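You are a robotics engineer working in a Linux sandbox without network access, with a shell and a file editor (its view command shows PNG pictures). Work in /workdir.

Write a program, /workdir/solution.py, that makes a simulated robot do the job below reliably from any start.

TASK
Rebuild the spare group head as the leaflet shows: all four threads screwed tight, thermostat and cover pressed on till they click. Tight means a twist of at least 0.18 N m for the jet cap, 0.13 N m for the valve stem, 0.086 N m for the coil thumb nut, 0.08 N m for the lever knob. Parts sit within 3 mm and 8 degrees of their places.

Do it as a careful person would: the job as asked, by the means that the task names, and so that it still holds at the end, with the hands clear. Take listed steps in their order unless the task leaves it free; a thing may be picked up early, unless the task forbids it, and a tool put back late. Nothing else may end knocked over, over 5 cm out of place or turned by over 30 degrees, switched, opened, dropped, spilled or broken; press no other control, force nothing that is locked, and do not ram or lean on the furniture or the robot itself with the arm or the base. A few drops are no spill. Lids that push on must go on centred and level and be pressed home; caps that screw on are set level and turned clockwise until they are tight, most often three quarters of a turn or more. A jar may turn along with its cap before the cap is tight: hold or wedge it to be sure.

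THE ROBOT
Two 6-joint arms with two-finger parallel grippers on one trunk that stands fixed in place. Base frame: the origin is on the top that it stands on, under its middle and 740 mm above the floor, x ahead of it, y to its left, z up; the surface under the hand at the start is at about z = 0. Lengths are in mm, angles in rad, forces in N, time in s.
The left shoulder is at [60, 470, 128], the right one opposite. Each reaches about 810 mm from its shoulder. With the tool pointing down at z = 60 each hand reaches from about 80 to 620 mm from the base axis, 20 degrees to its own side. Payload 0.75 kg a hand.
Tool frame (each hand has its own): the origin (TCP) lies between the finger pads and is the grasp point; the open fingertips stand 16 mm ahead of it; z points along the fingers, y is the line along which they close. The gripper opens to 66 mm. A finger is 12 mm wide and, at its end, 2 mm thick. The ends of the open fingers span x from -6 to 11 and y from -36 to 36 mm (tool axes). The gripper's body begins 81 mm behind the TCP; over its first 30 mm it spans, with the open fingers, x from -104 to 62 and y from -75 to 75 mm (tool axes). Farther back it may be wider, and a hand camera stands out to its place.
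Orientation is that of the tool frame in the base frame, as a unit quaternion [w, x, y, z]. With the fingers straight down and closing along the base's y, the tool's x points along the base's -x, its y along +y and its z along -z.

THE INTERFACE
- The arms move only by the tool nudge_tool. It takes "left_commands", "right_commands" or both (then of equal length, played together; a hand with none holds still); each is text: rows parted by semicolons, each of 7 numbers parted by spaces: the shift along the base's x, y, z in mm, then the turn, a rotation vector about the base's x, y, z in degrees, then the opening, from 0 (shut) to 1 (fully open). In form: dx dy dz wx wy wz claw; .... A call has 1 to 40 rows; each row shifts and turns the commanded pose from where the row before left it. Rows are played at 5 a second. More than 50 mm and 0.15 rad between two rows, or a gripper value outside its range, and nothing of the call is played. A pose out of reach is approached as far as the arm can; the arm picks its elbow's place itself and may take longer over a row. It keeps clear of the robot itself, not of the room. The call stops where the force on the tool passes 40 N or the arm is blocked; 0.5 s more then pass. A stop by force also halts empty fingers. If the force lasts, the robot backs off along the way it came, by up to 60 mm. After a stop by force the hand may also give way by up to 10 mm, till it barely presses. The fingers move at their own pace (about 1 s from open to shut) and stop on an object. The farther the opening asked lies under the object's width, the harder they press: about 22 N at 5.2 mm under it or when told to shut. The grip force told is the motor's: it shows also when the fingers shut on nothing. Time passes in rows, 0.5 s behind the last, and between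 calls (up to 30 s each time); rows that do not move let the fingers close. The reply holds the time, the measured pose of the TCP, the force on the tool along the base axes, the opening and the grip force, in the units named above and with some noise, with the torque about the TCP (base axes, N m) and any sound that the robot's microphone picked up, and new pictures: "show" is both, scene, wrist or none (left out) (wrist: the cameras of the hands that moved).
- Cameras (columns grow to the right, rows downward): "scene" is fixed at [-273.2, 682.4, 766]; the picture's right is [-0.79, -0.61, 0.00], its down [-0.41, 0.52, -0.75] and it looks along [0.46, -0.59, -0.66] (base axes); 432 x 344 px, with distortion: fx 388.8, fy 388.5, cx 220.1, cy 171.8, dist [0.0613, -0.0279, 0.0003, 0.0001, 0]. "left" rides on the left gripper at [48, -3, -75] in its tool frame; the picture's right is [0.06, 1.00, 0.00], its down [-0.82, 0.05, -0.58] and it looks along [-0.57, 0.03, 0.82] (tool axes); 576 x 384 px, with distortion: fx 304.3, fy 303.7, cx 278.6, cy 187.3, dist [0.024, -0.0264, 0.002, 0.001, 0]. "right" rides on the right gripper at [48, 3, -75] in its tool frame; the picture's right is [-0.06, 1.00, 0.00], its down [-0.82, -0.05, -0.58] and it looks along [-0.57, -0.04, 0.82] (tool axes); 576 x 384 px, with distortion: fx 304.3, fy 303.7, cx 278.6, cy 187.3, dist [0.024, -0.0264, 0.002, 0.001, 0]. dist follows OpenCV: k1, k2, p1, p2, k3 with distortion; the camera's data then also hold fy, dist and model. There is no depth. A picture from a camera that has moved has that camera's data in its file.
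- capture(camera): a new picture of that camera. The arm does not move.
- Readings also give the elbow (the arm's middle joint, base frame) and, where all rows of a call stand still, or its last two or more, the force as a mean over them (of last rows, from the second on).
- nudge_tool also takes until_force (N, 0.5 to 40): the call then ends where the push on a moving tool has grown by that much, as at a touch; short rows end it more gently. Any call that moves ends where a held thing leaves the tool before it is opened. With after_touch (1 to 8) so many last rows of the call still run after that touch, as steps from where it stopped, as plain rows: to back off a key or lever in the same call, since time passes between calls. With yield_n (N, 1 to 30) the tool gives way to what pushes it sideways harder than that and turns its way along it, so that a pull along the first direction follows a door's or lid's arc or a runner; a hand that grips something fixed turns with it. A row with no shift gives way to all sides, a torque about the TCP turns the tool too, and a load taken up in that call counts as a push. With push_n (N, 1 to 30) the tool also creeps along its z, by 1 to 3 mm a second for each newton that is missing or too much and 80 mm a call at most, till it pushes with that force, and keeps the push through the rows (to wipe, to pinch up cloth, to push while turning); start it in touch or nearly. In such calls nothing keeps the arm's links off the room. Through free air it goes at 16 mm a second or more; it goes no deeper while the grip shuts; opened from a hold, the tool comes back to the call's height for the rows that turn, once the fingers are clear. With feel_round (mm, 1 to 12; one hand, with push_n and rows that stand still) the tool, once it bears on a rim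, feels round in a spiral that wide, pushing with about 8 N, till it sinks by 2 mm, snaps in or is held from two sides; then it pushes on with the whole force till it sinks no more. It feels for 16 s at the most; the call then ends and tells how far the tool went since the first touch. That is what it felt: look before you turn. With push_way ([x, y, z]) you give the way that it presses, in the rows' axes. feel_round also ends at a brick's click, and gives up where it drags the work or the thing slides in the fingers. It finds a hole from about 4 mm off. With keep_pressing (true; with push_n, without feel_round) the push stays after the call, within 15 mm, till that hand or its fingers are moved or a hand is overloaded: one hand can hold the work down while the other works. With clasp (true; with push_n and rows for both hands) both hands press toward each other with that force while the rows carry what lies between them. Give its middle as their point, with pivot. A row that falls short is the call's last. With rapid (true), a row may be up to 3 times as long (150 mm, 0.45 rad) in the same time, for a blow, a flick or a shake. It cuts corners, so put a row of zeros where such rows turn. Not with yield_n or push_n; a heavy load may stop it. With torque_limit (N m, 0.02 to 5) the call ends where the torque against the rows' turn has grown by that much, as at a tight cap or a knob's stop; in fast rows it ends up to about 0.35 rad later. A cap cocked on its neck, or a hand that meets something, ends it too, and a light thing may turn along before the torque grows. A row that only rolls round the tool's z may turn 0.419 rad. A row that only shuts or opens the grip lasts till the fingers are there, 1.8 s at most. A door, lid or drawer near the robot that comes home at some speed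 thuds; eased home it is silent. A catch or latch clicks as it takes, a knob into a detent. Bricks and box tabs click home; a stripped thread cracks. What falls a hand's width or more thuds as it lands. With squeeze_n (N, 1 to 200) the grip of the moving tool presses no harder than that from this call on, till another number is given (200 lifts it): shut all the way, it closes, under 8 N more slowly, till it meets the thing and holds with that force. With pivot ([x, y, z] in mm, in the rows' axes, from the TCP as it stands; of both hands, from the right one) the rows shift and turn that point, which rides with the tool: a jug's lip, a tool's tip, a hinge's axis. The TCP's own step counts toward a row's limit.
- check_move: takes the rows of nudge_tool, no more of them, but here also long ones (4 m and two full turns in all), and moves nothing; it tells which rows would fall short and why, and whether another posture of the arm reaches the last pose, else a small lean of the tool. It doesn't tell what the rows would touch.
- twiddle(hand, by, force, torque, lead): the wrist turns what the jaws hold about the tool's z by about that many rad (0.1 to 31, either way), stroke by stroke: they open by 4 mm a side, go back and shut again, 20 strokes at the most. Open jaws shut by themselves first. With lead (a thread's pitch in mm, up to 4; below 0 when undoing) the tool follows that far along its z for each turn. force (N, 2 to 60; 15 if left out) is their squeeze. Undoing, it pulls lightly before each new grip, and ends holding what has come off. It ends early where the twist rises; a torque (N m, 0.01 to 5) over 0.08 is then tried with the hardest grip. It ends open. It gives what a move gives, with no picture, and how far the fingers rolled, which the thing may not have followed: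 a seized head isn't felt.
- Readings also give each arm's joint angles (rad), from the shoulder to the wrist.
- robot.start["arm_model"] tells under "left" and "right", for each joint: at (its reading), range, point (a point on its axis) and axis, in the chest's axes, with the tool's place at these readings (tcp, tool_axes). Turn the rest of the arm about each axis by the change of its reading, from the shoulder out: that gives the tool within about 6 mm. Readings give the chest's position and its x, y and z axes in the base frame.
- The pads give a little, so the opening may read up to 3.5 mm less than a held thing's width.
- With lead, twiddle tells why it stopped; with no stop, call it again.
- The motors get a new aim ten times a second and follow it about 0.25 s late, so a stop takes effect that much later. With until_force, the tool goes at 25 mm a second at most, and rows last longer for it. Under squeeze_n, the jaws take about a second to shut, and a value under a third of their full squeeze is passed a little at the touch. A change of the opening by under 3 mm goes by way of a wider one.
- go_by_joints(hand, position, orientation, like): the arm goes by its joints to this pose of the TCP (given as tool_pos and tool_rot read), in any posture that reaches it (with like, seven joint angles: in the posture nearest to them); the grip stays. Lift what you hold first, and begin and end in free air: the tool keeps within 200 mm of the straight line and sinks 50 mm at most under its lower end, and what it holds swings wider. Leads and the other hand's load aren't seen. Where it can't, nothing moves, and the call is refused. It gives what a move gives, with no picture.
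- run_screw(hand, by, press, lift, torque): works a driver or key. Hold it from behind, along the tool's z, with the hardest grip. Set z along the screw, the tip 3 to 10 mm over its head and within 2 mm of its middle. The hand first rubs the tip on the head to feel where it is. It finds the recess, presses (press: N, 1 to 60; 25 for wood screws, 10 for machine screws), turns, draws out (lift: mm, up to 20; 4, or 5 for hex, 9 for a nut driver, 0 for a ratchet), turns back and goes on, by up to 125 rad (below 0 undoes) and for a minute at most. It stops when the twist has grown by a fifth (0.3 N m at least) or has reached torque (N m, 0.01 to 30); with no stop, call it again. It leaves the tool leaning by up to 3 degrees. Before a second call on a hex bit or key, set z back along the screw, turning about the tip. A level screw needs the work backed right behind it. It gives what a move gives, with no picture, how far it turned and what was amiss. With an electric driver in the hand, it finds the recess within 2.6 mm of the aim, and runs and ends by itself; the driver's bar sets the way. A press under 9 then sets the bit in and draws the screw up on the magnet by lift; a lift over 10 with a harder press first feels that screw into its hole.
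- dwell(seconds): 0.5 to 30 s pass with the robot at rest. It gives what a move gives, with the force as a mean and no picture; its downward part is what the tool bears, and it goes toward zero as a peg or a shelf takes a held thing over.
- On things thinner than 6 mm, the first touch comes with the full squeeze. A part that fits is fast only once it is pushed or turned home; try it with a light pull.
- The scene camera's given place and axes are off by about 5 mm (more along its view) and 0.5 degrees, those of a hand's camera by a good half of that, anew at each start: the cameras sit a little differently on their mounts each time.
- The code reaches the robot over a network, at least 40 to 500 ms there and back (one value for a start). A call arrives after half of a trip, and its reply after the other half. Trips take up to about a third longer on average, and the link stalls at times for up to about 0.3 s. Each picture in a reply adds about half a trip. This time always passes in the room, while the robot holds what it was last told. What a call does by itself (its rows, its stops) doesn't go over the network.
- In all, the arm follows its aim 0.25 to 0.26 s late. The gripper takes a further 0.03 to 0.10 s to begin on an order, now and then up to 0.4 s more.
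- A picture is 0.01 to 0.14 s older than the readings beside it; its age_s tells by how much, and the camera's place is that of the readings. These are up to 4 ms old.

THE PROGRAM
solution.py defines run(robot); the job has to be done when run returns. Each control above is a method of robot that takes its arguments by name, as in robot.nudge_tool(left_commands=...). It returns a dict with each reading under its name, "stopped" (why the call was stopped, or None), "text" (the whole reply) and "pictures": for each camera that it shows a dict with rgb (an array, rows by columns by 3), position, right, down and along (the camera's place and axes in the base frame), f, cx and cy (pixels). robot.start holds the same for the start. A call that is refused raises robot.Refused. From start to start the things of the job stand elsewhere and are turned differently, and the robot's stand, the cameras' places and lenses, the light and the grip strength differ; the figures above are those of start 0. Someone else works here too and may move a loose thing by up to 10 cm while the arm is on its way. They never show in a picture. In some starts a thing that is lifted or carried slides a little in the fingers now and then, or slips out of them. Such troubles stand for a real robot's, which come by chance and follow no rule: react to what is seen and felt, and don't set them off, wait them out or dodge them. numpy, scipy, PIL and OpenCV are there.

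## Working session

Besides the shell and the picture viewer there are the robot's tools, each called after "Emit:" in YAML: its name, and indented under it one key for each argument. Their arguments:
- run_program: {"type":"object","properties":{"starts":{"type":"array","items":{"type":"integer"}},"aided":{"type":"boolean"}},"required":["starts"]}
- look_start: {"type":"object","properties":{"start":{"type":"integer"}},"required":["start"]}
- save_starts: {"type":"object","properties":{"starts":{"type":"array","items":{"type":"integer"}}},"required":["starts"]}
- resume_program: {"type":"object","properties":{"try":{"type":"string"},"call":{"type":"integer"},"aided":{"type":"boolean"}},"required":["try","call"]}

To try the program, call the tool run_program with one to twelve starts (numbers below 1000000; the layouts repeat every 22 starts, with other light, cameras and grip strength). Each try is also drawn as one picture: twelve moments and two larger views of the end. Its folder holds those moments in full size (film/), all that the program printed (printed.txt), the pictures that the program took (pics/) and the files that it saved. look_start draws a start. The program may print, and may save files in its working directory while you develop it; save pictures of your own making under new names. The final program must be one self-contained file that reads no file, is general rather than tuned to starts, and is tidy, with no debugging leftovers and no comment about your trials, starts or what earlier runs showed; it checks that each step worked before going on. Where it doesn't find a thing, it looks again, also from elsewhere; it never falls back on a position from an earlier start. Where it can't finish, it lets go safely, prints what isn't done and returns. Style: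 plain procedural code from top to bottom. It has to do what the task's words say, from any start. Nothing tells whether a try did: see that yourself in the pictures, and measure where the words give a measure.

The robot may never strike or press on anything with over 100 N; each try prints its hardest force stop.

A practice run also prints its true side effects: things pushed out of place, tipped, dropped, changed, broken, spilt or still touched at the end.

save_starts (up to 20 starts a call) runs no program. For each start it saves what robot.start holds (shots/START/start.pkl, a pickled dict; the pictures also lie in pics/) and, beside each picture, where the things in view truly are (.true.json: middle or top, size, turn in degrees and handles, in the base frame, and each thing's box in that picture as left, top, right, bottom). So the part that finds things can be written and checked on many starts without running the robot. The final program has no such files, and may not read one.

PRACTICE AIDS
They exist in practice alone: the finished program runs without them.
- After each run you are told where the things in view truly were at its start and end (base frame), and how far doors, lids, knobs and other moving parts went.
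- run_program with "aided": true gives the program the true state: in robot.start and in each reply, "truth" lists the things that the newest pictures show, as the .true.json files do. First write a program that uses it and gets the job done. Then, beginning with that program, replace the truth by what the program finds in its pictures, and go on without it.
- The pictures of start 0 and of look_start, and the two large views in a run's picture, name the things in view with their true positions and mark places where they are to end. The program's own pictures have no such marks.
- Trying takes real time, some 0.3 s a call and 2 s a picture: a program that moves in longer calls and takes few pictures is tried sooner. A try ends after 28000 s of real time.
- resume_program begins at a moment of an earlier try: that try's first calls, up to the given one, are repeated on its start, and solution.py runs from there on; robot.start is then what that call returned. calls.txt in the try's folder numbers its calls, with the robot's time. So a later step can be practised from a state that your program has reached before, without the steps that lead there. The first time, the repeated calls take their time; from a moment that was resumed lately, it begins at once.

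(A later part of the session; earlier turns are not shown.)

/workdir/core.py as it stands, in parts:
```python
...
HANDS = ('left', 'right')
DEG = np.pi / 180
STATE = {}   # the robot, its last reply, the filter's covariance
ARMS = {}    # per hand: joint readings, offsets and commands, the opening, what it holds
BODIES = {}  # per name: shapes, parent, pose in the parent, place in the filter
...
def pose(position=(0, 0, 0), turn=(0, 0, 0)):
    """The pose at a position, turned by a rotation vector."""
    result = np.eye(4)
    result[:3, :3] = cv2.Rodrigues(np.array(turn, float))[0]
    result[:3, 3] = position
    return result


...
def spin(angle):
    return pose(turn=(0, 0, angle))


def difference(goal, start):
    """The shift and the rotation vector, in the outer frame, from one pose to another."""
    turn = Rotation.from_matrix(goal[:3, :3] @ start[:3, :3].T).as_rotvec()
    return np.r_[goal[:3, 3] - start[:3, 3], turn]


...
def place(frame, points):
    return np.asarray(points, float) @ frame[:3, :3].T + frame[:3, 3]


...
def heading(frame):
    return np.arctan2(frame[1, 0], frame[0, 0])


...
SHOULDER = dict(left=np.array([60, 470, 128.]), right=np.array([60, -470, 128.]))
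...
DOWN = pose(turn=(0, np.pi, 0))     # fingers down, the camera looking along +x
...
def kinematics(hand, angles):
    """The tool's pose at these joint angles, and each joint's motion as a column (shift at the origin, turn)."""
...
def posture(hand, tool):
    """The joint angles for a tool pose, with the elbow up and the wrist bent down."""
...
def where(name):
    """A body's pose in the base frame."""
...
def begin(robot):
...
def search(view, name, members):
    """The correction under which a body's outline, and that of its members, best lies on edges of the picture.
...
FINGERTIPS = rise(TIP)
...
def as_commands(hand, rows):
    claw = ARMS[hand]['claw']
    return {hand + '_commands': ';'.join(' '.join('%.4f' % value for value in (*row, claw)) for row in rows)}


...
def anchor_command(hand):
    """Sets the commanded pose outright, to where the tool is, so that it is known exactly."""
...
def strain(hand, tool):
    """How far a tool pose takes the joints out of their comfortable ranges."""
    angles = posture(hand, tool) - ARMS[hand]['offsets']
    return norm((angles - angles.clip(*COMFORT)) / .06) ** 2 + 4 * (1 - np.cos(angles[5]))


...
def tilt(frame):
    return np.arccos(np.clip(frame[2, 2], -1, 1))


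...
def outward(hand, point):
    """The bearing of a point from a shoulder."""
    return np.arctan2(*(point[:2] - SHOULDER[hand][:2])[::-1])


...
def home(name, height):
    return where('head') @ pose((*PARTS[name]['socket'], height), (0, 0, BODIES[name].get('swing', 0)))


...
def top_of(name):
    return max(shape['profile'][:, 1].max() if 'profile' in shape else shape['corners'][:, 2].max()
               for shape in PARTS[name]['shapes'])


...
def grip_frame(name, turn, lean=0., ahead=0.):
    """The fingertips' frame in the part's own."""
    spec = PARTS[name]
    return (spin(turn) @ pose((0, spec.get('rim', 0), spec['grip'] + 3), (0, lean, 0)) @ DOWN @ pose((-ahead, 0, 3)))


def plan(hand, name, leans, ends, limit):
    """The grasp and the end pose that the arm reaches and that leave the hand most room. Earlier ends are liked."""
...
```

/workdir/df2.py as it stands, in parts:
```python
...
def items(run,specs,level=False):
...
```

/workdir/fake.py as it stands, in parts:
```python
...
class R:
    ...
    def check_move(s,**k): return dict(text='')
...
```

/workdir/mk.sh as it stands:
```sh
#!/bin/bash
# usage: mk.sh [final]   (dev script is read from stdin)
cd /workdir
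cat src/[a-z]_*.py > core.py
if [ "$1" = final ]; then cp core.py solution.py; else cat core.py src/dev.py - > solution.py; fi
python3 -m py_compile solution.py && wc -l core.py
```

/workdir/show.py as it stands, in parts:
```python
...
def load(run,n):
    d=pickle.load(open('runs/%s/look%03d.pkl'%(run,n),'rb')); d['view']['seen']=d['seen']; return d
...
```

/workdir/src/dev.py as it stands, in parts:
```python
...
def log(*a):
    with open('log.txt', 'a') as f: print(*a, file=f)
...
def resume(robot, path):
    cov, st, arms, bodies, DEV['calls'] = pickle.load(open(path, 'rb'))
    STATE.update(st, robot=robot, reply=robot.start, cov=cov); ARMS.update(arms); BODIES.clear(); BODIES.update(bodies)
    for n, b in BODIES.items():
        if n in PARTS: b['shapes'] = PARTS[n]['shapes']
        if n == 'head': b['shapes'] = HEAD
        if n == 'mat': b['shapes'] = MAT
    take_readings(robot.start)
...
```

```bash
cd /workdir && sed -n '/== bring jet cap/,/== screw left jet cap/p' runs/018_start6/log.txt | grep -v -E "refine|fingers" | sed -E 's/ +/ /g; s/\[ /[/g; s/lead [-+0]+//' | cut -c1-150 | head -70
```

```text
== bring jet cap call 89 t 293
 grasp turn 15 lean 18 checks 1 swing 0
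== pick left jet cap call 89 t 293
 90 l TR t305 z60.0 err 0.03 -3.90 1.89 rot -0.5 0.3 0.0  w56.7 F[-0.3, 0.6, 1.4]
 LOOK 39 call 90 mat 0.52/212 jet_cap 0.70/72 plunger 0.45/68 spring 0.28/43 thermostat 0.37/15
 loose 0.75 [-0.11 -0.35 0.92 -0.79 -0. -0. ]
 91 l st t308 z45.0 err 0.18 1.11 0.15 rot 0.1 0.1 -0.1  w36.3 F[-0.4, -0.7, 2.0]
 92 l st t310 z21.8 err 0.60 -0.13 -0.08 rot 0.2 -0.2 0.1  w36.3 F[0.8, -0.3, 1.8]
 94 l st t312 z39.4 err 0.40 2.90 -1.67 rot 0.4 -0.2 0.2  w26.2 F[0.1, -0.7, -3.3]
== insert left jet cap call 94 t 312
 95 l TR t317 z109.9 err 1.94 -0.72 3.70 rot -0.8 -0.4 0.3  w26.2 F[0.2, -1.8, -0.6]
 LOOK 40 call 95 head 0.62/415 jet_cap 0.51/100 [-3.43 0. 28.23] [18.16 0.02]
 truth jet cap [30.9 1.83 129. ] tilt 0 yaw -94.0 [114.0, 144.0] est [29.47 2.02 129.59] {}
 loose 0.57 [-0.01 -0.06 0.8 -0.37 -0.08 0. ]
 96 l st t320 z96.9 err -1.87 -0.56 0.57 rot -0.1 0.1 -0.3  w26.2 F[0.6, -0.2, 1.1]
 LOOK 41 call 96 head 0.63/418 jet_cap 0.48/101 [-3.37 0.01 27.97] [18.3 0. ]
 truth jet cap [31.18 -2.16 112. ] tilt 1 yaw -94.0 [97.0, 127.0] est [29.73 -1.58 112.85] {}
 loose 0.51 [0.03 -0.05 0.61 -0.28 -0.13 0.01]
 102 l LU t329 -> False at [1.08 -0.8 95.87] tilt [-0.36 0.04] -+000- w26.2 F[-0.3, 1.2, -0.3]
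 103 l LO 10.867457673920697 t331 -> True at [-0.14 3.66 91.41] tilt [0.19 -0.14] ++0++- w26.2 F[3.4, 2.1, 7.1]
 104 l PR 4 t332 -> True at [1.01 5.58 89.78] tilt [-0.16 -0.41] ++++0- w26.2 F[1.4, 1.2, 3.3]
 LOOK 42 call 105 head 0.62/369 jet_cap 0.58/101 [-3.35 0. 27.78] [18.42 -0.07]
 truth jet cap [31.62 5.89 104. ] tilt 2 yaw -94.0 [88.0, 119.0] est [30.24 5.59 105. ] {}
 loose 0.57 [-0.07 0.67 0.77 1.35 -0.07 0.07]
 106 l st t336 z116.1 err -0.90 0.39 -4.39 rot 0.7 0.3 -0.0  w26.2 F[-1.5, 4.5, -2.0]
 107 l st t338 z96.9 err 0.64 -4.35 0.65 rot -0.3 -0.1 0.1  w26.2 F[0.8, -0.5, 0.2]
 LOOK 43 call 107 head 0.66/396 jet_cap 0.58/101 [-3.35 -0. 27.67] [18.48 -0.11]
 truth jet cap [34.96 1.12 111. ] tilt 1 yaw -94.0 [96.0, 127.0] est [33.31 0.87 112.61] {}
 loose 0.60 [0.04 -0.07 0.45 -0.16 -0.26 0.04]
 113 l LU t346 -> True at [0.26 0.48 93.31] tilt [0.78 -0.19] ++-+-- w26.2 F[2.5, 5.2, 1.6]
 114 l LO 8.314095851862902 t348 -> True at [0.32 0.54 92.65] tilt [0.9 -0.28] ++-+-- w26.2 F[2.5, 2.9, 9.4]
 115 l PR 4 t350 -> True at [0.39 0.77 92.52] tilt [0.95 -0.56] 0+++-- w26.2 F[2.3, -0.9, 8.1]
 LOOK 44 call 116 head 0.64/407 jet_cap 0.57/101 [-3.32 -0.01 27.56] [18.54 -0.14]
 truth jet cap [30.97 0.84 106. ] tilt 2 yaw -94.0 [91.0, 122.0] est [29.78 0.95 107.51] {}
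 loose 0.62 [0.09 -0.1 0.64 -0.3 -0.53 0.05]
 117 l st t354 z118.4 err -5.01 0.70 -4.42 rot 1.1 0.7 -0.3  w26.1 F[-0.5, 4.8, -1.9]
 118 l st t355 z96.9 err -3.16 0.01 -1.18 rot 0.4 -0.2 -0.6  w26.1 F[0.6, -6.2, 0.2]
 LOOK 45 call 118 head 0.63/422 jet_cap 0.52/101 [-3.29 -0.02 27.47] [18.55 -0.17]
 truth jet cap [31.25 -3.15 110. ] tilt 2 yaw -95.0 [94.0, 126.0] est [29.78 -3.36 110.85] {}
 loose 0.56 [0.13 -0. 0.69 -0.11 -0.61 0.07]
 124 l LU t364 -> True at [0.55 -0.14 96.27] tilt [-0.18 -0.18] ---00- w26.1 F[-0.2, -1.1, -2.1]
 125 l LO 11.272565997981488 t366 -> True at [-0.34 3.39 90.78] tilt [0.52 -0.26] 0+-+00 w26.2 F[-0.2, 4.4, 3.1]
 126 l PR 4 t367 -> True at [-0.29 4.75 88.96] tilt [0.44 -0.47] ++++-0 w26.4 F[1.8, -1.4, 4.1]
 LOOK 46 call 127 head 0.64/389 jet_cap 0.49/101 [-3.21 -0.03 27.33] [18.55 -0.18]
 truth jet cap [30.69 4.83 103. ] tilt 2 yaw -94.0 [88.0, 119.0] est [28.9 5.02 104.03] {}
 loose 0.63 [0.05 -0.04 1.24 -0.37 -0.51 0.07]
 128 l st t371 z114.7 err -1.32 1.10 -3.50 rot 0.7 0.5 0.1  w26.4 F[-0.3, 5.1, -2.3]
 129 l st t372 z96.9 err -0.10 -1.54 -1.88 rot 0.1 -0.1 0.2  w26.4 F[1.9, -1.8, 3.8]
 LOOK 47 call 129 head 0.64/400 jet_cap 0.59/102 [-2.86 0.03 26.15] [19.04 -0.64]
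 truth jet cap [32.04 -0.09 108. ] tilt 1 yaw -94.0 [93.0, 124.0] est [30.78 0.02 110.2 ] {}
 loose 0.59 [0. -0.04 -0.01 -0.13 -0.02 -0.01]
 135 l LU t381 -> False at [0.5 -0.59 94.67] tilt [0.35 -0.25] -+++0- w26.4 F[1.0, -3.8, 5.5]
 136 l LO 9.670512499031844 t383 -> True at [0.38 -0.23 94.42] tilt [0.32 -0.03] 0+++0- w26.4 F[1.7, -0.5, 9.4]
 137 l PR 4 t384 -> True at [0.21 0.8 93.56] tilt [0.46 -0.28] 0++0-0 w26.4 F[1.1, 0.3, 2.9]
 LOOK 48 call 138 head 0.64/401 jet_cap 0.56/102 [-2.95 0.03 26.14] [19.14 -0.62]
 truth jet cap [30.97 0.84 107. ] tilt 2 yaw -94.0 [91.0, 122.0] est [29.47 1.1 108.43] {}
 loose 0.57 [0.05 -0.09 0.01 -0.04 -0.05 0.01]
 139 l st t388 z117.9 err -0.70 0.16 -0.60 rot 0.6 0.0 -0.0  w26.4 F[-0.3, 5.2, -0.8]
 140 l st t389 z96.9 err -0.98 -2.72 -0.36 rot 0.2 -0.0 -0.0  w26.4 F[-0.7, -1.8, 0.5]
 LOOK 49 call 140 head 0.65/395 jet_cap 0.56/102 [-3.02 0.03 26.12] [19.26 -0.61]
 truth jet cap [33.11 -1.02 110. ] tilt 1 yaw -94.0 [95.0, 125.0] est [32.06 -0.58 111.72] {}
 loose 0.56 [0.02 -0.2 -0.02 -0.37 -0.02 0. ]
 143 l LU t394 -> True at [0.27 0.14 94.53] tilt [0.6 0.05] -+++-- w26.4 F[1.6, -1.9, 2.3]
 144 l LO 9.528965871631627 t396 -> True at [-2.03 3.32 91.21] tilt [1.22 -0.01] ++0+-- w26.2 F[0.1, 2.8, 8.3]
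 145 l PR 4 t397 -> True at [-2.3 4.19 90.9 ] tilt [1.3 -0.13] +++0-0 w26.1 F[1.2, -2.1, 9.5]
 LOOK 50 call 146 head 0.61/412 jet_cap 0.29/102 [-2.69 0.05 26.17] [18.68 -0.67]
 truth jet cap [28.7 4.69 104. ] tilt 3 yaw -93.0 [88.0, 120.0] est [27.19 4.46 105.67] {}
 loose 0.41 [-0.19 1.46 -2.56 0.96 -0.38 0.06]
 147 l st t401 z115.1 err -0.14 2.33 -5.19 rot 1.2 0.2 -0.2  w26.1 F[-0.5, 5.0, -3.0]
## Trouble: the jet cap does not enter its place call 147 t401
```

```bash
cd /workdir && sed -n '/== bring lever knob/,/== screw right lever/p' runs/018_start6/log.txt | grep -v -E "refine|fingers|LOOK [0-9]+ call [0-9]+ (head|mat|$)|truth" | sed -E 's/ +/ /g; s/\[ /[/g; s/lead [-+0]+//' | cut -c1-170 | head -90; sed -n '/== bring lever knob/,/== let_go/p' runs/018_start6/log.txt | grep -E "LOOK|truth" | cut -c1-170
```

```text
== bring lever knob call 535 t 1263
 536 r TR t1268 z190.0 err -0.68 1.80 -0.85 rot 0.1 -0.1 -0.1  w66.3 F[0.8, 1.4, 0.4]
 grasp turn 30 lean 0 checks 1 swing -0
== pick left lever knob call 536 t 1268
 537 l TR t1276 z68.0 err 1.63 -1.52 3.52 rot -0.1 0.2 -0.2  w54.5 F[0.5, 0.3, 1.6]
 loose 0.65 [-0.21 -0.14 0. -0.06 0.55 -0.01]
 538 l st t1279 z52.9 err -0.38 -0.76 0.64 rot -0.0 0.3 -0.1  w34.6 F[0.2, 0.3, 1.3]
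 539 l st t1280 z28.2 err 1.41 1.51 -0.19 rot 0.2 0.5 0.2  w34.6 F[0.3, -1.3, 1.6]
 540 l st t1282 z36.9 err -2.66 2.20 -1.43 rot 0.1 0.4 -0.3  w34.6 F[1.5, -2.0, -1.7]
 541 l st t1283 z28.2 err -0.90 -0.23 0.48 rot 0.0 0.3 -0.3  w34.6 F[-0.7, 0.1, 0.7]
 543 l st t1286 z46.3 err -0.74 1.78 -1.30 rot 0.5 -0.0 0.2  w24.4 F[-0.2, 0.3, -3.2]
== insert left lever knob call 543 t 1286
 544 l TR t1291 z118.8 err -1.96 -1.23 4.90 rot -0.6 0.1 -0.2  w24.4 F[0.3, -4.5, 1.0]
 loose 0.70 [0. -0.1 -0.36 0.11 0.17 -0.02]
 545 l st t1294 z105.8 err -0.24 1.04 -0.42 rot -0.0 -0.2 -0.1  w24.4 F[0.9, -4.8, 1.3]
 loose 0.64 [-0.01 -0.02 -0.35 0.26 0.16 0. ]
 549 l LU t1300 -> True at [0.47 -0.26 110.44] tilt [-0.4 -0.2] +-00-0 w24.4 F[-0.9, 2.0, -2.3]
 550 l LO 16.440421844271683 t1302 -> True at [0.05 0.3 97.67] tilt [0.7 -0.2] 0+-+0- w24.4 F[-0.8, 5.1, 5.1]
 551 l PR 4 t1303 -> True at [0.05 0.3 97.5 ] tilt [0.67 -0.21] 0+++-0 w24.4 F[0.5, -3.0, 13.2]
 loose 0.60 [-0.34 0.22 -0.16 -1.18 -0.02 0.07]
 553 l st t1307 z132.1 err 0.09 0.31 -13.90 rot 1.2 0.2 0.2  w24.4 F[0.5, 1.6, -8.8]
 554 l st t1308 z105.8 err 0.19 1.31 -8.46 rot 1.3 0.2 0.5  w24.4 F[0.3, 7.6, -13.3]
 loose 0.60 [0.06 -0.51 0.01 -1.04 -0.11 0.05]
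 555 l st t1310 z103.8 err 0.00 1.20 -6.31 rot 1.2 0.3 0.0  w24.4 F[0.3, 8.2, -19.4]
 561 l LU t1317 -> False at [0.8 0.99 101.25] tilt [0.91 0.09] +-++-+ w24.1 F[2.2, 1.8, -2.3]
 562 l LO 7.248351671801743 t1319 -> True at [0.87 0.68 101.04] tilt [0.95 0.06] ++++-0 w24.1 F[0.1, 10.2, 6.7]
 563 l PR 4 t1320 -> True at [0.87 0.67 100.96] tilt [0.96 0.06] 0+++-+ w24.1 F[1.3, 0.8, 14.0]
 loose 0.60 [-0.83 1.33 -3.43 -1.43 0.03 0.16]
 565 l st t1324 z135.7 err 0.29 0.19 -13.95 rot 1.2 0.1 0.1  w24.0 F[0.7, 3.0, -13.0]
 566 l st t1325 z105.8 err -0.10 1.32 -8.09 rot 1.3 0.1 -0.1  w24.0 F[1.2, 10.3, -16.6]
 loose 0.60 [0.02 -0.72 -0.18 -1.35 -0.05 0.14]
 ! 567 nudge_tool {} stopped in row 2 (left hand): the held thing left the tool; the commanded pose is now the measured one | 
 567 l st t1328 z103.8 err -2.91 -3.08 7.11 rot -0.6 0.1 -0.3  w0.0 F[0.3, 0.1, 1.0]
 573 l LU t1335 -> False at [0.61 -1.28 109.26] tilt [-0.57 0.77] -00-++ w0.0 F[-2.7, -9.2, 9.7]
 574 l LO 15.25776856739445 t1338 -> True at [-1.93 0.53 109.17] tilt [0.29 0.77] 0++--0 w0.0 F[-3.6, 0.9, 20.8]
 575 l PR 4 t1339 -> True at [-2.12 0.56 109.3 ] tilt [0.3 0.81] 0++--0 w0.0 F[-4.0, -0.4, 14.4]
== let_go lever knob call 575 t 1339
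 577 l st t1343 z173.7 err -4.64 1.64 -6.42 rot 1.0 0.3 -0.2  w31.2 F[-1.5, 6.2, -2.5]
== find lever knob call 578 t 1344
 579 l TR t1348 z132.3 err 4.83 -1.77 3.03 rot -0.2 -0.6 0.1  w66.0 F[0.2, -0.6, -0.1]
 580 l TR t1354 z132.3 err 0.59 -1.89 1.89 rot -0.2 0.2 0.0  w66.0 F[-0.6, 0.8, 0.8]
 581 l TR t1359 z132.3 err 0.77 0.82 1.67 rot 0.5 -0.1 0.6  w66.0 F[1.3, -2.7, 0.3]
 SR left lever knob [257.84 213.4 8. ] 234.5 125 -> 0.32 at [327.62 121.59 12.59] tilt 93 axis [0.93 -0.36 -0.05] t1359 cpu 330 []
 582 l TR t1380 z255.1 err -0.83 1.11 0.16 rot 0.0 -0.0 0.2  w66.0 F[-3.0, 1.9, -2.2]
 583 l TR t1386 z158.9 err 0.11 -1.18 2.17 rot 0.0 0.0 -0.1  w66.0 F[-0.5, 0.3, 1.1]
 584 l TR t1391 z186.4 err 1.54 0.46 0.36 rot 0.1 0.0 -0.1  w66.0 F[1.6, -2.2, 0.9]
 SR left lever knob [345.35 114.82 11.65] 154.5 0 -> 0.36 at [334.33 111.74 11.63] tilt 91 axis [0.05 1. -0.03] t1391 cpu 337 []
 585 l TR t1400 z132.4 err 0.09 0.85 -1.43 rot 0.3 -0.0 -0.0  w66.0 F[0.1, 0.6, 1.2]
 586 l TR t1406 z132.4 err -2.30 -0.25 -0.72 rot 0.1 0.4 -0.1  w66.0 F[-2.4, 2.1, -1.0]
 587 l TR t1410 z132.4 err 1.11 -0.28 -0.46 rot 0.2 -0.2 0.3  w66.0 F[2.3, -3.3, 0.0]
 SR left lever knob [257.84 213.4 8. ] 234.5 125 -> 0.33 at [186.94 156.79 12.67] tilt 89 axis [-1. 0.01 0.03] t1410 cpu 356 []
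 588 l TR t1433 z64.2 err -0.34 -0.49 1.20 rot -0.2 0.2 -0.2  w66.0 F[-0.9, -0.9, 1.9]
 589 l TR t1440 z119.2 err 1.06 -0.02 -0.78 rot 0.0 -0.3 -0.4  w66.0 F[-1.0, -1.2, 1.3]
 590 l TR t1446 z64.2 err -0.76 0.88 -0.46 rot 0.0 0.3 0.1  w66.0 F[-0.3, -0.6, 0.9]
 SR left lever knob [167.95 156.94 13.17] 154.5 0 -> 0.33 at [127.81 158.1 12.32] tilt 94 axis [0.99 -0.07 -0.07] t1446 cpu 365 []
 591 l TR t1457 z132.4 err 1.32 -0.17 -0.56 rot 0.1 0.1 0.4  w66.0 F[0.0, -0.5, 1.4]
 592 l TR t1463 z132.4 err -1.62 0.72 -1.28 rot 0.1 0.2 0.0  w66.0 F[-0.5, 1.8, -1.0]
 593 l TR t1467 z132.4 err 1.17 -0.01 0.59 rot -0.2 -0.2 0.2  w66.0 F[1.6, -2.2, 0.8]
 SR left lever knob [280. 190. 8.] 234.5 125 -> 0.38 at [330.1 168.35 13.51] tilt 92 axis [0.18 -0.98 -0.03] t1467 cpu 384 []
 594 l TR t1488 z228.9 err -0.39 2.13 -0.42 rot 0.2 0.1 0.2  w66.0 F[-2.3, 1.6, -2.0]
 595 l TR t1494 z132.7 err -1.50 -1.98 0.57 rot 0.1 0.1 -0.3  w66.0 F[0.5, -0.1, 2.2]
 596 l TR t1499 z187.7 err -0.13 -1.51 0.54 rot -0.2 -0.2 0.0  w66.0 F[1.4, -3.2, 1.1]
 SR left lever knob [333.49 149.67 12.91] 154.5 0 -> 0.34 at [332.7 132.1 11.92] tilt 92 axis [0.07 1. -0.03] t1499 cpu 391 []
 597 l TR t1510 z132.4 err 0.18 -0.03 -1.71 rot 0.0 -0.0 -0.7  w66.0 F[0.3, -0.3, 1.6]
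 598 l TR t1516 z132.4 err -0.18 0.40 0.14 rot -0.1 -0.2 -0.2  w66.0 F[-1.1, 2.6, -0.6]
 599 l TR t1520 z132.4 err 0.05 0.04 0.25 rot 0.2 0.2 0.2  w66.0 F[0.1, -2.2, 0.3]
 SR left lever knob [160. 190. 8.] 234.5 125 -> 0.38 at [126.31 158.1 12.37] tilt 91 axis [-1. -0.02 -0.03] t1520 cpu 411 []
 600 l TR t1542 z104.2 err 0.63 -0.83 -0.06 rot 0.1 0.0 -0.3  w66.0 F[-0.6, -0.6, 1.2]
 601 l TR t1550 z62.9 err -1.18 1.06 -1.52 rot -0.2 -0.3 -0.5  w66.0 F[-0.2, -1.4, 3.0]
 602 l TR t1556 z62.9 err 1.67 -0.18 2.93 rot -0.2 0.3 0.3  w66.0 F[-0.6, -1.1, 2.2]
 SR left lever knob [107.32 157.64 11.89] 154.5 0 -> 0.33 at [80.87 158.69 12.82] tilt 93 axis [1. -0.05 -0.05] t1556 cpu 421 []
 603 l TR t1567 z132.4 err 0.61 0.76 -1.76 rot 0.0 -0.2 -0.2  w66.0 F[0.9, -0.2, 2.4]
 604 l TR t1573 z132.4 err -2.97 -0.69 -1.40 rot 0.1 0.4 -0.3  w66.0 F[-0.1, 2.0, -0.7]
 605 l TR t1577 z132.4 err 1.11 1.84 0.03 rot 0.4 -0.4 0.3  w66.0 F[2.4, -1.8, -0.5]
 SR left lever knob [280. 320. 8.] 234.5 125 -> 0.22 at [372.2 217.26 12.6 ] tilt 92 axis [-1. -0. -0.04] t1577 cpu 440 []
 606 l TR t1599 z132.4 err 0.05 -1.17 -0.57 rot -0.1 -0.1 0.3  w66.0 F[2.5, -1.2, 0.1]
 607 l TR t1605 z132.4 err -2.21 -1.02 -0.32 rot -0.2 0.3 -0.1  w66.0 F[-0.2, 0.7, -0.6]
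 608 l TR t1609 z132.3 err 1.72 0.55 0.25 rot 0.5 -0.0 0.6  w66.0 F[1.3, -1.3, 0.9]
 SR left lever knob [160. 320. 8.] 234.5 125 -> 0.31 at [71.49 379.44 12.27] tilt 92 axis [1. 0.05 -0.04] t1609 cpu 460 []
 609 l TR t1633 z158.7 err -1.07 -0.33 0.15 rot -0.2 0.2 0.0  w66.0 F[0.4, 2.3, -0.6]
 611 l TR t1645 z158.7 err 0.61 0.73 -0.25 rot -0.1 -0.1 0.5  w66.0 F[-1.7, 1.1, -1.3]
 SR left lever knob [90.45 380.39 11.46] 154.5 0 -> 0.29 at [69.09 379.22 11.96] tilt 92 axis [1. 0.05 -0.04] t1645 cpu 466 []
 612 l TR t1654 z124.3 err -0.62 0.50 2.75 rot -0.6 -0.3 -0.2  w66.0 F[-0.3, -0.6, 1.3]
 613 l TR t1661 z124.3 err 0.16 -0.64 -0.17 rot 0.0 0.0 -0.1  w66.0 F[-0.4, 0.2, 1.0]
 614 l TR t1666 z124.3 err 1.70 -0.22 1.10 rot -0.3 0.2 -0.1  w66.0 F[0.8, -0.1, 1.7]
 SR left lever knob [280. 60. 0.] 234.5 125 -> 0.41 at [327.62 -60.9 14.12] tilt 81 axis [0.09 0.98 0.16] t1666 cpu 486 []
 SR left lever knob [329.24 -42.21 17.11] 154.5 0 -> 0.00 at [327.62 -60.9 14.12] tilt 81 axis [0.09 0.98 0.16] t1666 cpu 487 []
 615 l TR t1689 z186.3 err 2.02 0.84 -2.43 rot 0.1 0.1 0.0  w66.0 F[1.8, -3.4, 1.4]
 616 l TR t1696 z186.3 err 1.08 1.43 -0.66 rot 0.2 -0.3 -0.2  w66.0 F[0.6, 4.1, -2.8]
 617 l TR t1700 z186.3 err -0.18 -1.53 0.13 rot -0.2 0.1 0.3  w66.0 F[0.8, -3.1, 0.1]
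 LOOK 121 call 537 mat 0.64/57 lever_knob 0.62/94
 LOOK 122 call 544 head 0.78/118 lever_knob 0.69/126 [ 2.01 -0.1  36.68] [0.18 0.14]
 LOOK 123 call 545 head 0.76/102 lever_knob 0.62/126 [ 2.01 -0.1  36.82] [0.05 0.13]
 LOOK 124 call 552 head 0.78/97 lever_knob 0.28/127 [ 2.19 -0.16 36.89] [-0.12  0.24]
 LOOK 125 call 554 head 0.75/94 lever_knob 0.56/128 jacket 0.49/77 [ 2.3  -0.47 36.96] [1.57 0.95]
 LOOK 126 call 564 head 0.69/100 lever_knob 0.08/125 jacket 0.45/71 [ 2.35 -0.47 36.9 ] [1.54 0.97]
 LOOK 127 call 566 head 0.76/84 lever_knob 0.56/114 jacket 0.41/75 [ 3.56 -0.87 40.39] [3.33 1.79]
```

```bash
cd /workdir && sed -n '/== bring lever knob/,$p' runs/018_start10/log.txt | grep -v -E "refine|fingers|truth|loose" | sed -E 's/ +/ /g; s/\[ /[/g; s/lead [-+0]+//' | cut -c1-150 | head -24; echo; sed -n '/== bring lever knob/,$p' runs/018_start4/log.txt | grep -E "^##|grasp|LO |SR |==" | sed -E 's/ +/ /g; s/\[ /[/g; s/lead [-+0]+//' | cut -c1-130 | head -24; tail -12 runs/018_start8/log.txt | cut -c1-150; grep -A12 "== bring strainer" runs/018_start4/log.txt | cut -c1-150 | grep -v loose
```

```text
== bring lever knob call 503 t 1017
 504 r TR t1023 z190.0 err 0.55 0.34 0.70 rot 0.1 0.0 0.1  w65.6 F[0.8, 1.4, 0.9]
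 grasp turn 15 lean 12 checks 1 swing 0
== pick left lever knob call 504 t 1023
 505 l TR t1032 z68.4 err 1.17 0.93 1.51 rot -0.2 -0.1 -0.1  w54.9 F[0.6, -0.2, 1.8]
 LOOK 93 call 505 mat 0.75/56 lever_knob 0.69/99
 506 l st t1035 z53.4 err -0.31 -0.81 1.52 rot 0.2 0.0 -0.6  w35.2 F[0.1, -1.2, 1.5]
 507 l st t1037 z29.2 err -1.20 -0.19 -0.34 rot 0.4 0.0 0.6  w35.2 F[1.2, 0.6, 1.1]
 509 l st t1039 z46.0 err -1.35 3.10 -1.52 rot 0.5 0.0 -0.0  w23.5 F[0.0, 0.3, -3.0]
== insert left lever knob call 509 t 1039
 510 l TR t1044 z118.9 err -1.31 -0.63 3.14 rot -0.3 -0.2 -0.4  w23.4 F[1.8, -7.1, 1.6]
 LOOK 94 call 510 head 0.76/135 lever_knob 0.66/119 [5.91 -0.01 34.46] [-11.22 -0.01]
 511 l st t1048 z105.9 err 0.25 1.30 1.63 rot -0.3 -0.2 0.0  w23.4 F[0.6, -7.8, 0.6]
 LOOK 95 call 511 head 0.77/118 lever_knob 0.62/119 [5.97 -0.02 34.33] [-11.15 -0. ]
 512 l LU t1050 -> True at [0.56 0.03 111. ] tilt [-0.84 -0.12] +--00+ w23.4 F[0.5, -2.1, -0.2]
 513 l LO 17.004601895689646 t1053 -> True at [1.91 -0.53 98.65] tilt [0.03 -0.29] 0+-++- w23.4 F[-0.9, 3.0, 2.0]
 514 l PR 4 t1054 -> True at [0.08 0.37 96.61] tilt [0.53 -0.28] 0++++- w23.5 F[1.8, -2.3, 13.1]
 515 l st t1055 z94.4 err 0.38 0.01 1.97 rot 0.5 -0.1 0.4  w23.5 F[0.9, 4.0, 11.4]
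== release left lever knob call 516 t 1056
 518 l st t1059 z147.6 err -0.41 1.15 2.81 rot -0.5 -0.1 -0.1  w31.6 F[-0.5, 4.4, -1.9]
 LOOK 96 call 519 head 0.79/94 lever_knob 0.80/101
== screw right lever knob call 519 t 1060
## Trouble: the left arm does not reach that far call 519 t1060
== let_go lever knob call 519 t 1060

== bring lever knob call 538 t 1146
 grasp turn 15 lean 12 checks 1 swing 0
== pick left lever knob call 539 t 1151
== insert left lever knob call 544 t 1166
## Trouble: the left arm does not reach that far call 544 t1166
== let_go lever knob call 544 t 1166
== set_down left lever knob call 545 t 1168
== find lever knob call 552 t 1178
 SR left lever knob [258.8 210.35 8. ] 234.5 125 -> 0.85 at [258.69 210.09 7.61] tilt 0 axis [-0. 0. 1.] t1190 cpu 290 []
 SR left lever knob [258.64 210.14 26.61] 154.5 0 -> 0.76 at [258.18 210.24 8.36] tilt 0 axis [0. 0. 1.] t1220 cpu 298 []
== bring lever knob call 558 t 1220
 grasp turn 15 lean 12 checks 7 swing 0
== pick left lever knob call 558 t 1220
== insert left lever knob call 563 t 1240
## Trouble: the left arm does not reach that far call 563 t1240
== let_go lever knob call 563 t 1240
== set_down left lever knob call 564 t 1241
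== find lever knob call 571 t 1251
 SR left lever knob [258.66 209.33 8. ] 234.5 125 -> 0.83 at [258.64 209.25 7.67] tilt 0 axis [-0. 0. 1.] t1264 cpu 321 []
 SR left lever knob [258.6 209.27 26.66] 154.5 0 -> 0.76 at [258.22 209.37 8.16] tilt 0 axis [0. 0. 1.] t1293 cpu 330 []
== bring lever knob call 577 t 1293
 grasp turn -135 lean 18 checks 7 swing -0
== pick left lever knob call 577 t 1293
== insert left lever knob call 582 t 1316
    refine 0.23 at [193.12 -33.62  68.22] tilt 88 axis [-0.96 -0.29  0.03]
    refine 0.24 at [174.54 -42.29  67.55] tilt 93 axis [ 0.87  0.49 -0.05]
    refine 0.17 at [177.25 -42.02  66.96] tilt 94 axis [-1.    0.06 -0.07]
    refine 0.59 at [163.3  -25.26  62.39] tilt 3 axis [ 0.03 -0.03  1.  ]
  SR left jet [164.01 -26.79  70.48] 141 0 -> 0.59 at [163.3  -25.26  62.39] tilt 3 axis [ 0.03 -0.03  1.  ] t274 cpu 123 [('brass jet', [169.0, -28.0
== bring strainer  call 109  t 274
  grasp none left 46
  110 l TR t298 z190.0 err -1.10 -1.37 -2.31 rot  0.3  0.2 -0.3 lead --+++- w65.9 F[2.0, -2.2, 1.1]
  grasp none right 40
## Unfinished: the strainer is out of reach  call 110 t298
  111 r TR t305 z190.0 err -0.24  0.25  1.00 rot  0.0 -0.0  0.0 lead --++00 w65.7 F[0.8, 2.2, 1.2]
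END calls 111 clock 305.2 cpu 134.05851652
== bring strainer  call 81  t 243
  grasp turn 0 lean 12 checks 8 swing 90
== pick left strainer  call 81  t 243
  82 l TR t270 z45.9 err -0.71 -0.53 -0.24 rot -0.0  0.0  0.1 lead ++++-- w46.1 F[-0.9, -0.6, 2.2]
 LOOK 36 call 82 mat 0.64/285 strainer 0.57/80 spring 0.49/43
  83 l st t273 z31.4 err -0.33  0.02  0.89 rot -0.1 -0.2 -0.0 lead 0-+0-- w25.9 F[-0.5, -2.7, 0.6]
   ! 84 nudge_tool {} None | left hand out of reach, approached as far as the arm can: row 2 (row 2: the arm would meet the robot's body; short by 6.0
  84 l st t274 z13.3 err  0.39 -0.23 11.98 rot -0.3 -0.3  0.1 lead 000000 w25.9 F[0.2, -0.3, 2.4]
   ! 85 nudge_tool {} None | left hand out of reach, approached as far as the arm can: row 1 (row 1: the arm would meet the robot's body; short by 9.0
  85 l st t275 z13.0 err  0.40 -0.06 12.06 rot -0.2 -0.3  0.1 lead 000000 w25.9 F[-1.0, -0.1, 2.2]
  86 l st t276 z22.0 err  0.52  1.43  1.08 rot  0.5 -0.3 -0.6 lead ++0--- w25.9 F[0.3, 0.9, 1.8]
   ! 87 nudge_tool {} None | left hand out of reach, approached as far as the arm can: row 1 (row 1: the arm would meet the robot's body; short by 6.0
--
== bring strainer  call 115  t 321
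  grasp turn 31 lean 0 checks 1 swing 0
== pick left strainer  call 115  t 321
  116 l TR t327 z115.7 err -1.32 -1.49  0.84 rot -0.8  0.2 -0.2 lead 0+0-++ w46.4 F[-0.3, -2.7, 1.3]
 LOOK 42 call 116 head 0.68/456 strainer 0.51/78
    truth mesh strainer [30.99 -0.42 82.  ] tilt 0 yaw 2.0 [74.0, 90.0] est [29.38  0.67 82.19] {}
  117 l st t330 z98.6 err -0.27 -1.91 -0.47 rot -0.4  0.0  0.1 lead --+++- w26.5 F[1.0, -5.9, 0.7]
  118 l st t332 z80.2 err  0.08 -1.83  2.17 rot -1.1  0.2 -0.2 lead --+00- w26.5 F[0.6, -4.1, 0.0]
  119 l st t333 z79.9 err -0.19  1.04 -0.81 rot -0.5  0.3 -0.2 lead --+00- w26.5 F[0.8, -5.5, -0.1]
  120 fingers 0.0 -> 15.3 F32.7
  121 l st t335 z97.2 err -0.23  1.08 -0.31 rot -0.2 -0.0  0.0 lead 0--0+- w15.3 F[-0.6, 0.5, -1.5]
== insert left strainer  call 121  t 335
```

```bash
cd /workdir && cat tw.py | head -20; cat > bias.py <<'E'
# bias of held-part estimates along / across the camera ray, relative to the head
import sys,glob,pickle,collections,numpy as np
from core import *
def calls(d):
    out=[]
    with open(d+'/calls.pkl','rb') as f:
        while True:
            try: out.append(pickle.load(f))
            except EOFError: return out
R=collections.defaultdict(list)
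for run in sys.argv[1:]:
  for d in sorted(glob.glob('runs/%s_start*'%run)):
    C={c[0]:c for c in calls(d)}
    for p in sorted(glob.glob(d+'/look*.pkl')):
        L=pickle.load(open(p,'rb')); n=L['part']
        if not n or L['parents'].get(n) not in HANDS or 'head' not in L['names'] or L['call'] not in C: continue
        T=C[L['call']][3].get('truth')
        if not T: continue
        T=T['things'] if isinstance(T,dict) else T
        H=[x for x in T if x['name']=='spare group head']
        if not H: continue
        P=L['poses']; Hf=pose((*H[0]['centre'][:2],0),(0,0,H[0]['yaw']*DEG))@pose((-19,0,0)); Hi=inv(P['head'])
        est=place(Hi@P[n],(0,0,top_of(n)/2)); c=min(T,key=lambda x:norm(place(inv(Hf),x['centre'])-est))
        if n.split()[-1] not in c['name'] : continue
        e=place(inv(Hf),c['centre'])-est; cam=(Hi@P[L['view']['hand']+' camera'])[:3,3]; ray=est-cam; ray/=norm(ray)
        h=np.r_[ray[:2]/norm(ray[:2]),0]; s=np.cross([0,0,1],h)
        R[n].append((e@h,e@s,e[2],np.arctan2(norm(ray[:2]),-ray[2])/DEG))
for n,r in R.items():
    r=np.array(r); print('%-14s n%3d ahead %5.2f±%.2f side %5.2f±%.2f up %5.2f±%.2f ray %.0f'%(n,len(r),*np.c_[np.median(r,0),r.std(0)][:3].ravel(),r[:,3].mean()))
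E
OPENBLAS_NUM_THREADS=1 python3 bias.py 017 018
```

```text
import pickle,sys,numpy as np
np.set_printoptions(suppress=True,precision=2,linewidth=200)
def calls(run):
    out=[]
    with open('runs/%s/calls.pkl'%run,'rb') as f:
        while True:
            try: out.append(pickle.load(f))
            except EOFError: break
    return out
if __name__=='__main__':
  for run in sys.argv[1:]:
    C=calls(run); print(run)
    for i,(n,c,k,r,A) in enumerate(C):
        if c=='twiddle':
            h=k['hand']; p=C[i-1][3]
            print(' ',n,h,'t %.0f'%(r['clock']-p['clock']),'q0',np.delete(p[h+'_joint angles'],2),'q1',np.delete(r[h+'_joint angles'],2),'d',np.subtract(r[h+'_tool_pos'],p[h+'_tool_pos']),'w',r[h+'_grip_width'],r.get('fingers rolled'),r.get('strokes'),(r['stopped'] or '')[:20])
jet seal       n 70 ahead  0.38±0.49 side -0.32±0.37 up  0.60±0.40 ray 26
jet            n 64 ahead  0.12±0.39 side  0.25±0.55 up  0.84±0.49 ray 26
strainer       n 78 ahead  0.79±0.67 side  0.08±0.50 up  0.29±1.18 ray 16
jet cap        n 68 ahead  1.05±0.63 side -0.52±0.63 up -0.79±0.97 ray 11
plunger        n 58 ahead  0.01±0.48 side -0.19±0.37 up  1.11±0.46 ray 27
spring         n 84 ahead -0.05±0.88 side  0.01±0.46 up  1.37±1.49 ray 28
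valve stem     n 55 ahead  0.26±0.78 side -0.10±0.43 up  0.64±0.31 ray 36
first heater   n 64 ahead  0.30±0.63 side -0.26±0.39 up  0.74±2.07 ray 36
second heater  n 58 ahead  0.58±0.33 side -0.26±0.39 up  0.77±0.31 ray 15
thermostat     n 76 ahead  0.32±0.66 side  0.20±0.66 up -0.14±0.65 ray 26
probe          n 62 ahead  0.23±0.57 side -0.44±0.37 up  1.08±0.40 ray 25
coil           n 59 ahead  0.57±0.45 side -0.08±0.40 up  0.53±0.36 ray 23
washer         n 76 ahead  0.80±0.68 side -0.27±0.51 up -0.26±1.17 ray 26
jacket         n 55 ahead -0.98±0.66 side -1.26±0.78 up -0.50±0.78 ray 34
cover          n 16 ahead -0.34±0.64 side -0.37±0.26 up -0.87±0.54 ray 31
valve seal     n 65 ahead -0.06±0.40 side -0.16±0.69 up  0.93±0.54 ray 26
thumb nut      n 15 ahead  0.48±0.45 side -0.50±0.31 up  0.39±0.39 ray 28
lever knob     n  5 ahead  0.92±0.61 side -0.09±0.30 up -0.45±0.44 ray 44
```

```bash
cd /workdir && ./mk.sh <<'E'
import re
def script(robot):
    begin(robot); hand='left'; anchor_command(hand)
    spot=np.array([12,343,8.]); b=outward(hand,spot); u=np.array([np.cos(b),np.sin(b),0]); shown=0
    for lean in (0,12,18,24,-12,-22,-32):
        out=[]
        for turn in range(0,360,30):
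            def tool(r,up=0): return pose((*(SHOULDER[hand]+r*u)[:2],8+up))@spin(-np.pi/2)@grip_frame('strainer',turn*DEG,lean*DEG,2)@inv(FINGERTIPS)
            path=[ARMS[hand]['command']]
            for t in (tool(200,80),tool(200)):
                a=posture(hand,t); path+=list(np.linspace(path[-1],a,int(abs(a-path[-1]).max()/.8)+2)[1:])
            n0=len(path)-1
            poses=[kinematics(hand,a)[0] for a in path]+[tool(200-4*k) for k in range(1,31)]
            rows=[difference(s,f)/(1,1,1,DEG,DEG,DEG) for f,s in zip(poses,poses[1:])]
            txt=robot.check_move(**as_commands(hand,rows))['text']
            m=re.search(r'rows? (\d+)',txt) if 'fall short' in txt else None
            if m and shown<2: log(txt[:500]); shown+=1
            r=200-4*(int(m.group(1))-n0) if m else 0
            out.append('%3d%s/%-3d'%(r,'b' if 'body' in txt else ' ',min(999,strain(hand,tool(136)))))
        log('lean %3d'%lean,*out)
E
```

```text
1483 core.py
```

Emit:
run_program:
  starts: [8]
  aided: true

```text
start 8: the program ran to its end; ended at 11 s after 85 calls; force stops 0; side effects: none; picture: runs/019_start8/film.png
truly, at the start (base frame, mm): spare group head middle [169.0, -17.0, 50.0], turned -92.0 degrees; red seal middle [12.0, 239.0, 17.0], turned -90.0 degrees; red seal middle [12.0, 187.0, 17.0], turned -90.0 degrees; brass jet middle [12.0, 291.0, 19.0], turned -90.0 degrees; mesh strainer middle [12.0, 343.0, 16.0], turned -90.0 degrees; valve plunger middle [68.0, 291.0, 25.0], turned -90.0 degrees; valve spring middle [68.0, 239.0, 15.0], turned -90.0 degrees; heater cartridge middle [124.0, 343.0, 27.0], turned -90.0 degrees; heater cartridge middle [124.0, 291.0, 27.0], turned -90.0 degrees; temperature probe middle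 [124.0, 239.0, 28.0], turned -90.0 degrees; solenoid coil middle [190.0, 333.0, 24.0], turned -90.0 degrees; thick washer middle [190.0, 270.0, 17.0], turned -90.0 degrees; chrome jacket middle [223.0, -241.0, 48.0], turned -89.0 degrees; jet cap middle [68.0, 343.0, 23.0], turned -90.0 degrees; valve stem middle [68.0, 187.0, 38.0], turned -90.0 degrees; safety thermostat middle [124.0, 187.0, 18.0], turned -90.0 degrees
truly, at the end (base frame, mm): spare group head middle [169.0, -17.0, 50.0], turned -92.0 degrees; red seal middle [12.0, 239.0, 17.0], turned -90.0 degrees; red seal middle [12.0, 187.0, 17.0], turned -90.0 degrees; brass jet middle [12.0, 291.0, 19.0], turned -90.0 degrees; mesh strainer middle [12.0, 343.0, 16.0], turned -90.0 degrees; valve plunger middle [68.0, 291.0, 25.0], turned -90.0 degrees; valve spring middle [68.0, 239.0, 15.0], turned -90.0 degrees; heater cartridge middle [124.0, 343.0, 27.0], turned -90.0 degrees; heater cartridge middle [124.0, 291.0, 27.0], turned -90.0 degrees; temperature probe middle [124.0, 239.0, 28.0], turned -90.0 degrees; solenoid coil middle [190.0, 333.0, 24.0], turned -90.0 degrees; thick washer middle [190.0, 270.0, 17.0], turned -90.0 degrees; chrome jacket middle [223.0, -241.0, 48.0], turned -89.0 degrees; jet cap middle [68.0, 343.0, 23.0], turned -90.0 degrees; valve stem middle [68.0, 187.0, 38.0], turned -90.0 degrees; safety thermostat middle [124.0, 187.0, 18.0], turned -90.0 degrees
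```

```bash
cd /workdir && cat runs/019_start8/log.txt; cat > t4.py <<'E'
import sys,glob,pickle,numpy as np
from core import *
np.set_printoptions(suppress=True,precision=3,linewidth=200)
from tw import calls
for k in range(12):
    d='018_start%d'%k; txt=open('runs/%s/log.txt'%d).read(); import re
    m=re.search(r'== bring strainer  call (\d+).*\n.*?(grasp.*)\n',txt); n=int(m.group(1))
    ck=pickle.load(open('runs/%s/ck%04d.pkl'%(d,n),'rb')); ARMS.update(ck[2]); BODIES.clear(); BODIES.update(ck[3])
    t=where('strainer')@grip_frame('strainer',0,0,2)@inv(FINGERTIPS); a=posture('left',t)-ARMS['left']['offsets']; tip=(kinematics('left',a)[0]@FINGERTIPS)[:3,3]
    print(k,m.group(2),'r %.0f z %.0f'%(norm(tip[:2]-SHOULDER['left'][:2]),tip[2]),'est',where('strainer')[:3,3].round(0),(ARMS['left']['offsets']/DEG).round(1))
E
python3 t4.py
```

```text
left hand would fall short: row 19, 20, 21, 22, 23, 24, 25, 26, 27, 28, 29, 30, 31, 32, 33, 34 (row 19: the arm would meet the robot's body; short by 5.0 mm and 0.0 rad; no clear posture reaches the last pose from here)
left hand would fall short: row 12, 13, 14, 15, 16, 17, 18, 19, 20, 21, 22, 23, 24, 25, 26, 27, 28, 29, 30, 31, 32, 33, 34 (row 12: the arm would meet the robot's body; short by 6.0 mm and 0.0 rad; no clear posture reaches the last pose from here)
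lean   0 140b/0   168b/1   172b/3   176b/5   164b/7   140b/71  144b/28  172b/6   172b/4   172b/2   160b/0   132b/0  
lean  12 124b/0   156b/0   168b/1   176b/4   180b/9   188b/48  184b/12  180b/7   172b/2   168b/1   148b/0   116b/0  
lean  18 116b/0   148b/0   168b/1   180b/3   184b/11  200b/38  200b/18  200b/7   172b/2   164b/0   140b/0   112b/0  
lean  24 116b/0   140b/0   168b/0   192b/2   200b/13  200b/43  200b/28  200b/8   180b/1   160b/0   132b/0   112b/0  
lean -12 172b/5   180b/5   172b/5   168b/6   152b/17  120b/87  128b/53  160b/8   172b/6   176b/5   176b/5   176b/5  
lean -22 192b/18  188b/9   172b/6   164b/7   136b/34  112b/96  116b/68  144b/20  168b/7   176b/7   184b/12  200b/24 
lean -32 200b/51  200b/31  184b/9   156b/19  132b/50  112 /101 112b/79  136b/36  164b/12  192b/8   200b/19  200b/74 
END calls 1 clock 0.8 cpu 3.21560645
0 grasp turn -15 lean 12 checks 1 swing 0 r 138 z 12 est [ 10. 343.   8.] [ 0.  -0.  -0.2  1.7  0.1  0.7]
1 grasp turn -15 lean 12 checks 1 swing -0 r 137 z 13 est [  9. 345.   8.] [ 1.3  0.3 -0.2 -2.7  0.3 -3.3]
2 grasp turn -15 lean 12 checks 3 swing -0 r 148 z 13 est [  6. 341.   8.] [-1.   0.1 -0.   1.8  1.6 -0. ]
3 grasp turn 0 lean 12 checks 1 swing -0 r 136 z 12 est [ 13. 343.   8.] [-0.9  0.3 -0.4  1.6  0.2  4. ]
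4 grasp turn 0 lean 12 checks 8 swing 90 r 134 z 13 est [ 14. 342.   8.] [-0.2  0.1  0.1  2.4 -1.1 -0.5]
5 grasp turn -15 lean 12 checks 2 swing 0 r 140 z 12 est [  5. 351.   8.] [ 0.3  0.3 -0.5 -2.3  2.5 -2.3]
6 grasp turn -15 lean 12 checks 7 swing -0 r 131 z 15 est [ 15. 347.   8.] [ 1.5  0.8 -0.  -2.  -0.9  1.9]
7 grasp turn -15 lean 12 checks 1 swing 0 r 131 z 11 est [ 15. 346.   8.] [-0.1  0.2 -0.5 -1.6 -0.   4.2]
8 grasp none left 46 r 157 z 12 est [  1. 341.   8.] [-0.1  0.2 -0.6 -2.7  4.6  1.1]
9 grasp turn 0 lean 12 checks 2 swing -0 r 136 z 12 est [ 13. 342.   8.] [-0.7 -0.1 -0.   1.1 -0.3  3.2]
10 grasp turn -15 lean 12 checks 3 swing -120 r 142 z 13 est [  8. 345.   8.] [-0.2 -0.   0.1 -1.2  1.1  3.4]
11 grasp turn 0 lean 12 checks 1 swing -0 r 145 z 12 est [  8. 337.   8.] [-1.3  0.1 -0.3  4.   0.4  1.2]
```

```bash
cd /workdir && grep -n "check_move" runs/018_start8/calls.txt | sed -n '16,20p' | cut -c1-700; tail -3 runs/018_start8/calls.txt | cut -c1-300; cat > t5.py <<'E'
import sys,glob,pickle,numpy as np
from core import *
import core
np.set_printoptions(suppress=True,precision=2,linewidth=200)
ck=pickle.load(open('runs/018_start8/ck0109.pkl','rb')); ARMS.update(ck[2]); BODIES.update(ck[3]); STATE['cov']=ck[0]
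def reach(hand,tools):
    a=[posture(hand,t)-ARMS[hand]['offsets'] for t in tools]; tip=(kinematics(hand,a[1])[0]@FINGERTIPS)[:3,3]
    t=tools[1]; s=inv(where('strainer'))@t
    print('turn %.0f lean %.0f r %.0f'%(heading(s@DOWN)/DEG,tilt(t@DOWN)/DEG,norm(tip[:2]-SHOULDER[hand][:2])),a[1],a[3]); return False
core.reachable=reach
plan('left','strainer',(0,12,18,24,-12,-22),[home('strainer',74)@spin(s*DEG) for s in range(0,360,30)],np.inf)
print(ARMS['left'])
E
python3 t5.py | head -8;  python3 t5.py | tail -4
```

```text
122:122 259.2 s check_move
124:124 264.1 s check_move
126:126 270.5 s check_move
128:128 290.1 s check_move
129:129 290.2 s check_move
167 294.4 s check_move
168 298.5 s nudge_tool
169 305.2 s nudge_tool
turn -45 lean 12 r 149 [ 2.09 -0.28  2.68 -0.02  0.88 -0.23] [ 1.44  0.66  0.89 -0.12  1.64 -0.97]
turn -60 lean 18 r 147 [ 2.2  -0.2   2.64 -0.1   0.93 -0.32] [ 1.49  0.65  0.93 -0.24  1.62 -1.19]
turn -30 lean 12 r 150 [ 2.03 -0.27  2.67  0.03  0.88 -0.06] [ 1.42  0.71  0.8  -0.09  1.72 -0.73]
turn -0 lean 12 r 151 [ 1.9  -0.28  2.68  0.13  0.87  0.27] [ 1.45  0.61  0.98 -0.15  1.56 -1.22]
turn -15 lean 12 r 151 [ 1.96 -0.27  2.67  0.08  0.88  0.1 ] [ 1.46  0.56  1.07 -0.16  1.47 -1.46]
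turn -15 lean 18 r 150 [ 1.95 -0.18  2.61  0.09  0.95  0.08] [ 1.5   0.57  1.06 -0.26  1.49 -1.41]
turn -45 lean 18 r 148 [ 2.12 -0.19  2.62 -0.04  0.94 -0.19] [ 1.5   0.57  1.06 -0.26  1.49 -1.41]
turn -60 lean 24 r 145 [ 2.24 -0.11  2.58 -0.12  1.   -0.27] [ 1.52  0.7   0.87 -0.34  1.68 -1.17]
turn 60 lean 24 r 150 [ 1.45 -0.27  2.74  0.45  0.89  0.65] [ 1.54  0.5   1.22 -0.38  1.34 -1.58]
turn -120 lean 12 r 151 [ 1.71 -0.42  2.78  0.3   0.8  -2.13] [ 1.35  0.39  1.35  0.1   1.13 -0.28]
turn -120 lean 24 r 138 [ 2.6  -0.31  2.77 -0.4   0.87 -0.75] [ 1.51  0.35  1.46 -0.33  1.04 -2.07]
{'angles': array([ 1.37,  0.51,  1.16,  0.04,  1.39, -0.01]), 'command': array([ 1.37,  0.5 ,  1.16,  0.04,  1.39, -0.02]), 'adrift': False, 'sag': array([-0.  ,  0.01, -0.  ,  0.  , -0.  ,  0.  ]), 'offsets': array([-0.  ,  0.  , -0.01, -0.05,  0.08,  0.02]), 'claw': 1.0, 'at': slice(0, 6, None), 'opening': 65.9}
```

```bash
cd /workdir && sed -n '108,128p' runs/018_start8/calls.txt | tr '\n' ';'; ./mk.sh <<'E'
def script(robot):
    resume(robot,'/workdir/runs/018_start8/ck0109.pkl')
    cm=robot.check_move; n=[0]
    class P:
        def __getattr__(s,a): return getattr(robot,a)
        def check_move(s,**k):
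            r=cm(**k); n[0]+=1
            if n[0]<5: log(r['text'][:300]); log(np.array([x.split() for x in k['left_commands'].split(';')],float).round(0))
            return r
    STATE['robot']=P()
    log(kinematics('left',ARMS['left']['command'])[0][:3,3], robot.start['left_tool_pos'])
    plan('left','strainer',(0,12,18,24,-12,-22),[home('strainer',74)@spin(s*DEG) for s in range(0,360,30)],np.inf)
E
```

```text
108 204.0 s nudge_tool;109 206.8 s nudge_tool;110 208.1 s nudge_tool;111 209.2 s nudge_tool;112 210.2 s nudge_tool;113 211.5 s nudge_tool;114 213.7 s nudge_tool;115 214.6 s go_by_joints;116 214.8 s check_move;117 217.5 s nudge_tool;118 219.8 s check_move;119 224.2 s nudge_tool;120 226.2 s check_move;121 229.1 s nudge_tool;122 259.2 s check_move;123 263.0 s nudge_tool;124 264.1 s check_move;125 269.2 s nudge_tool;126 270.5 s check_move;127 274.2 s nudge_tool;128 290.1 s check_move;1483 core.py
```

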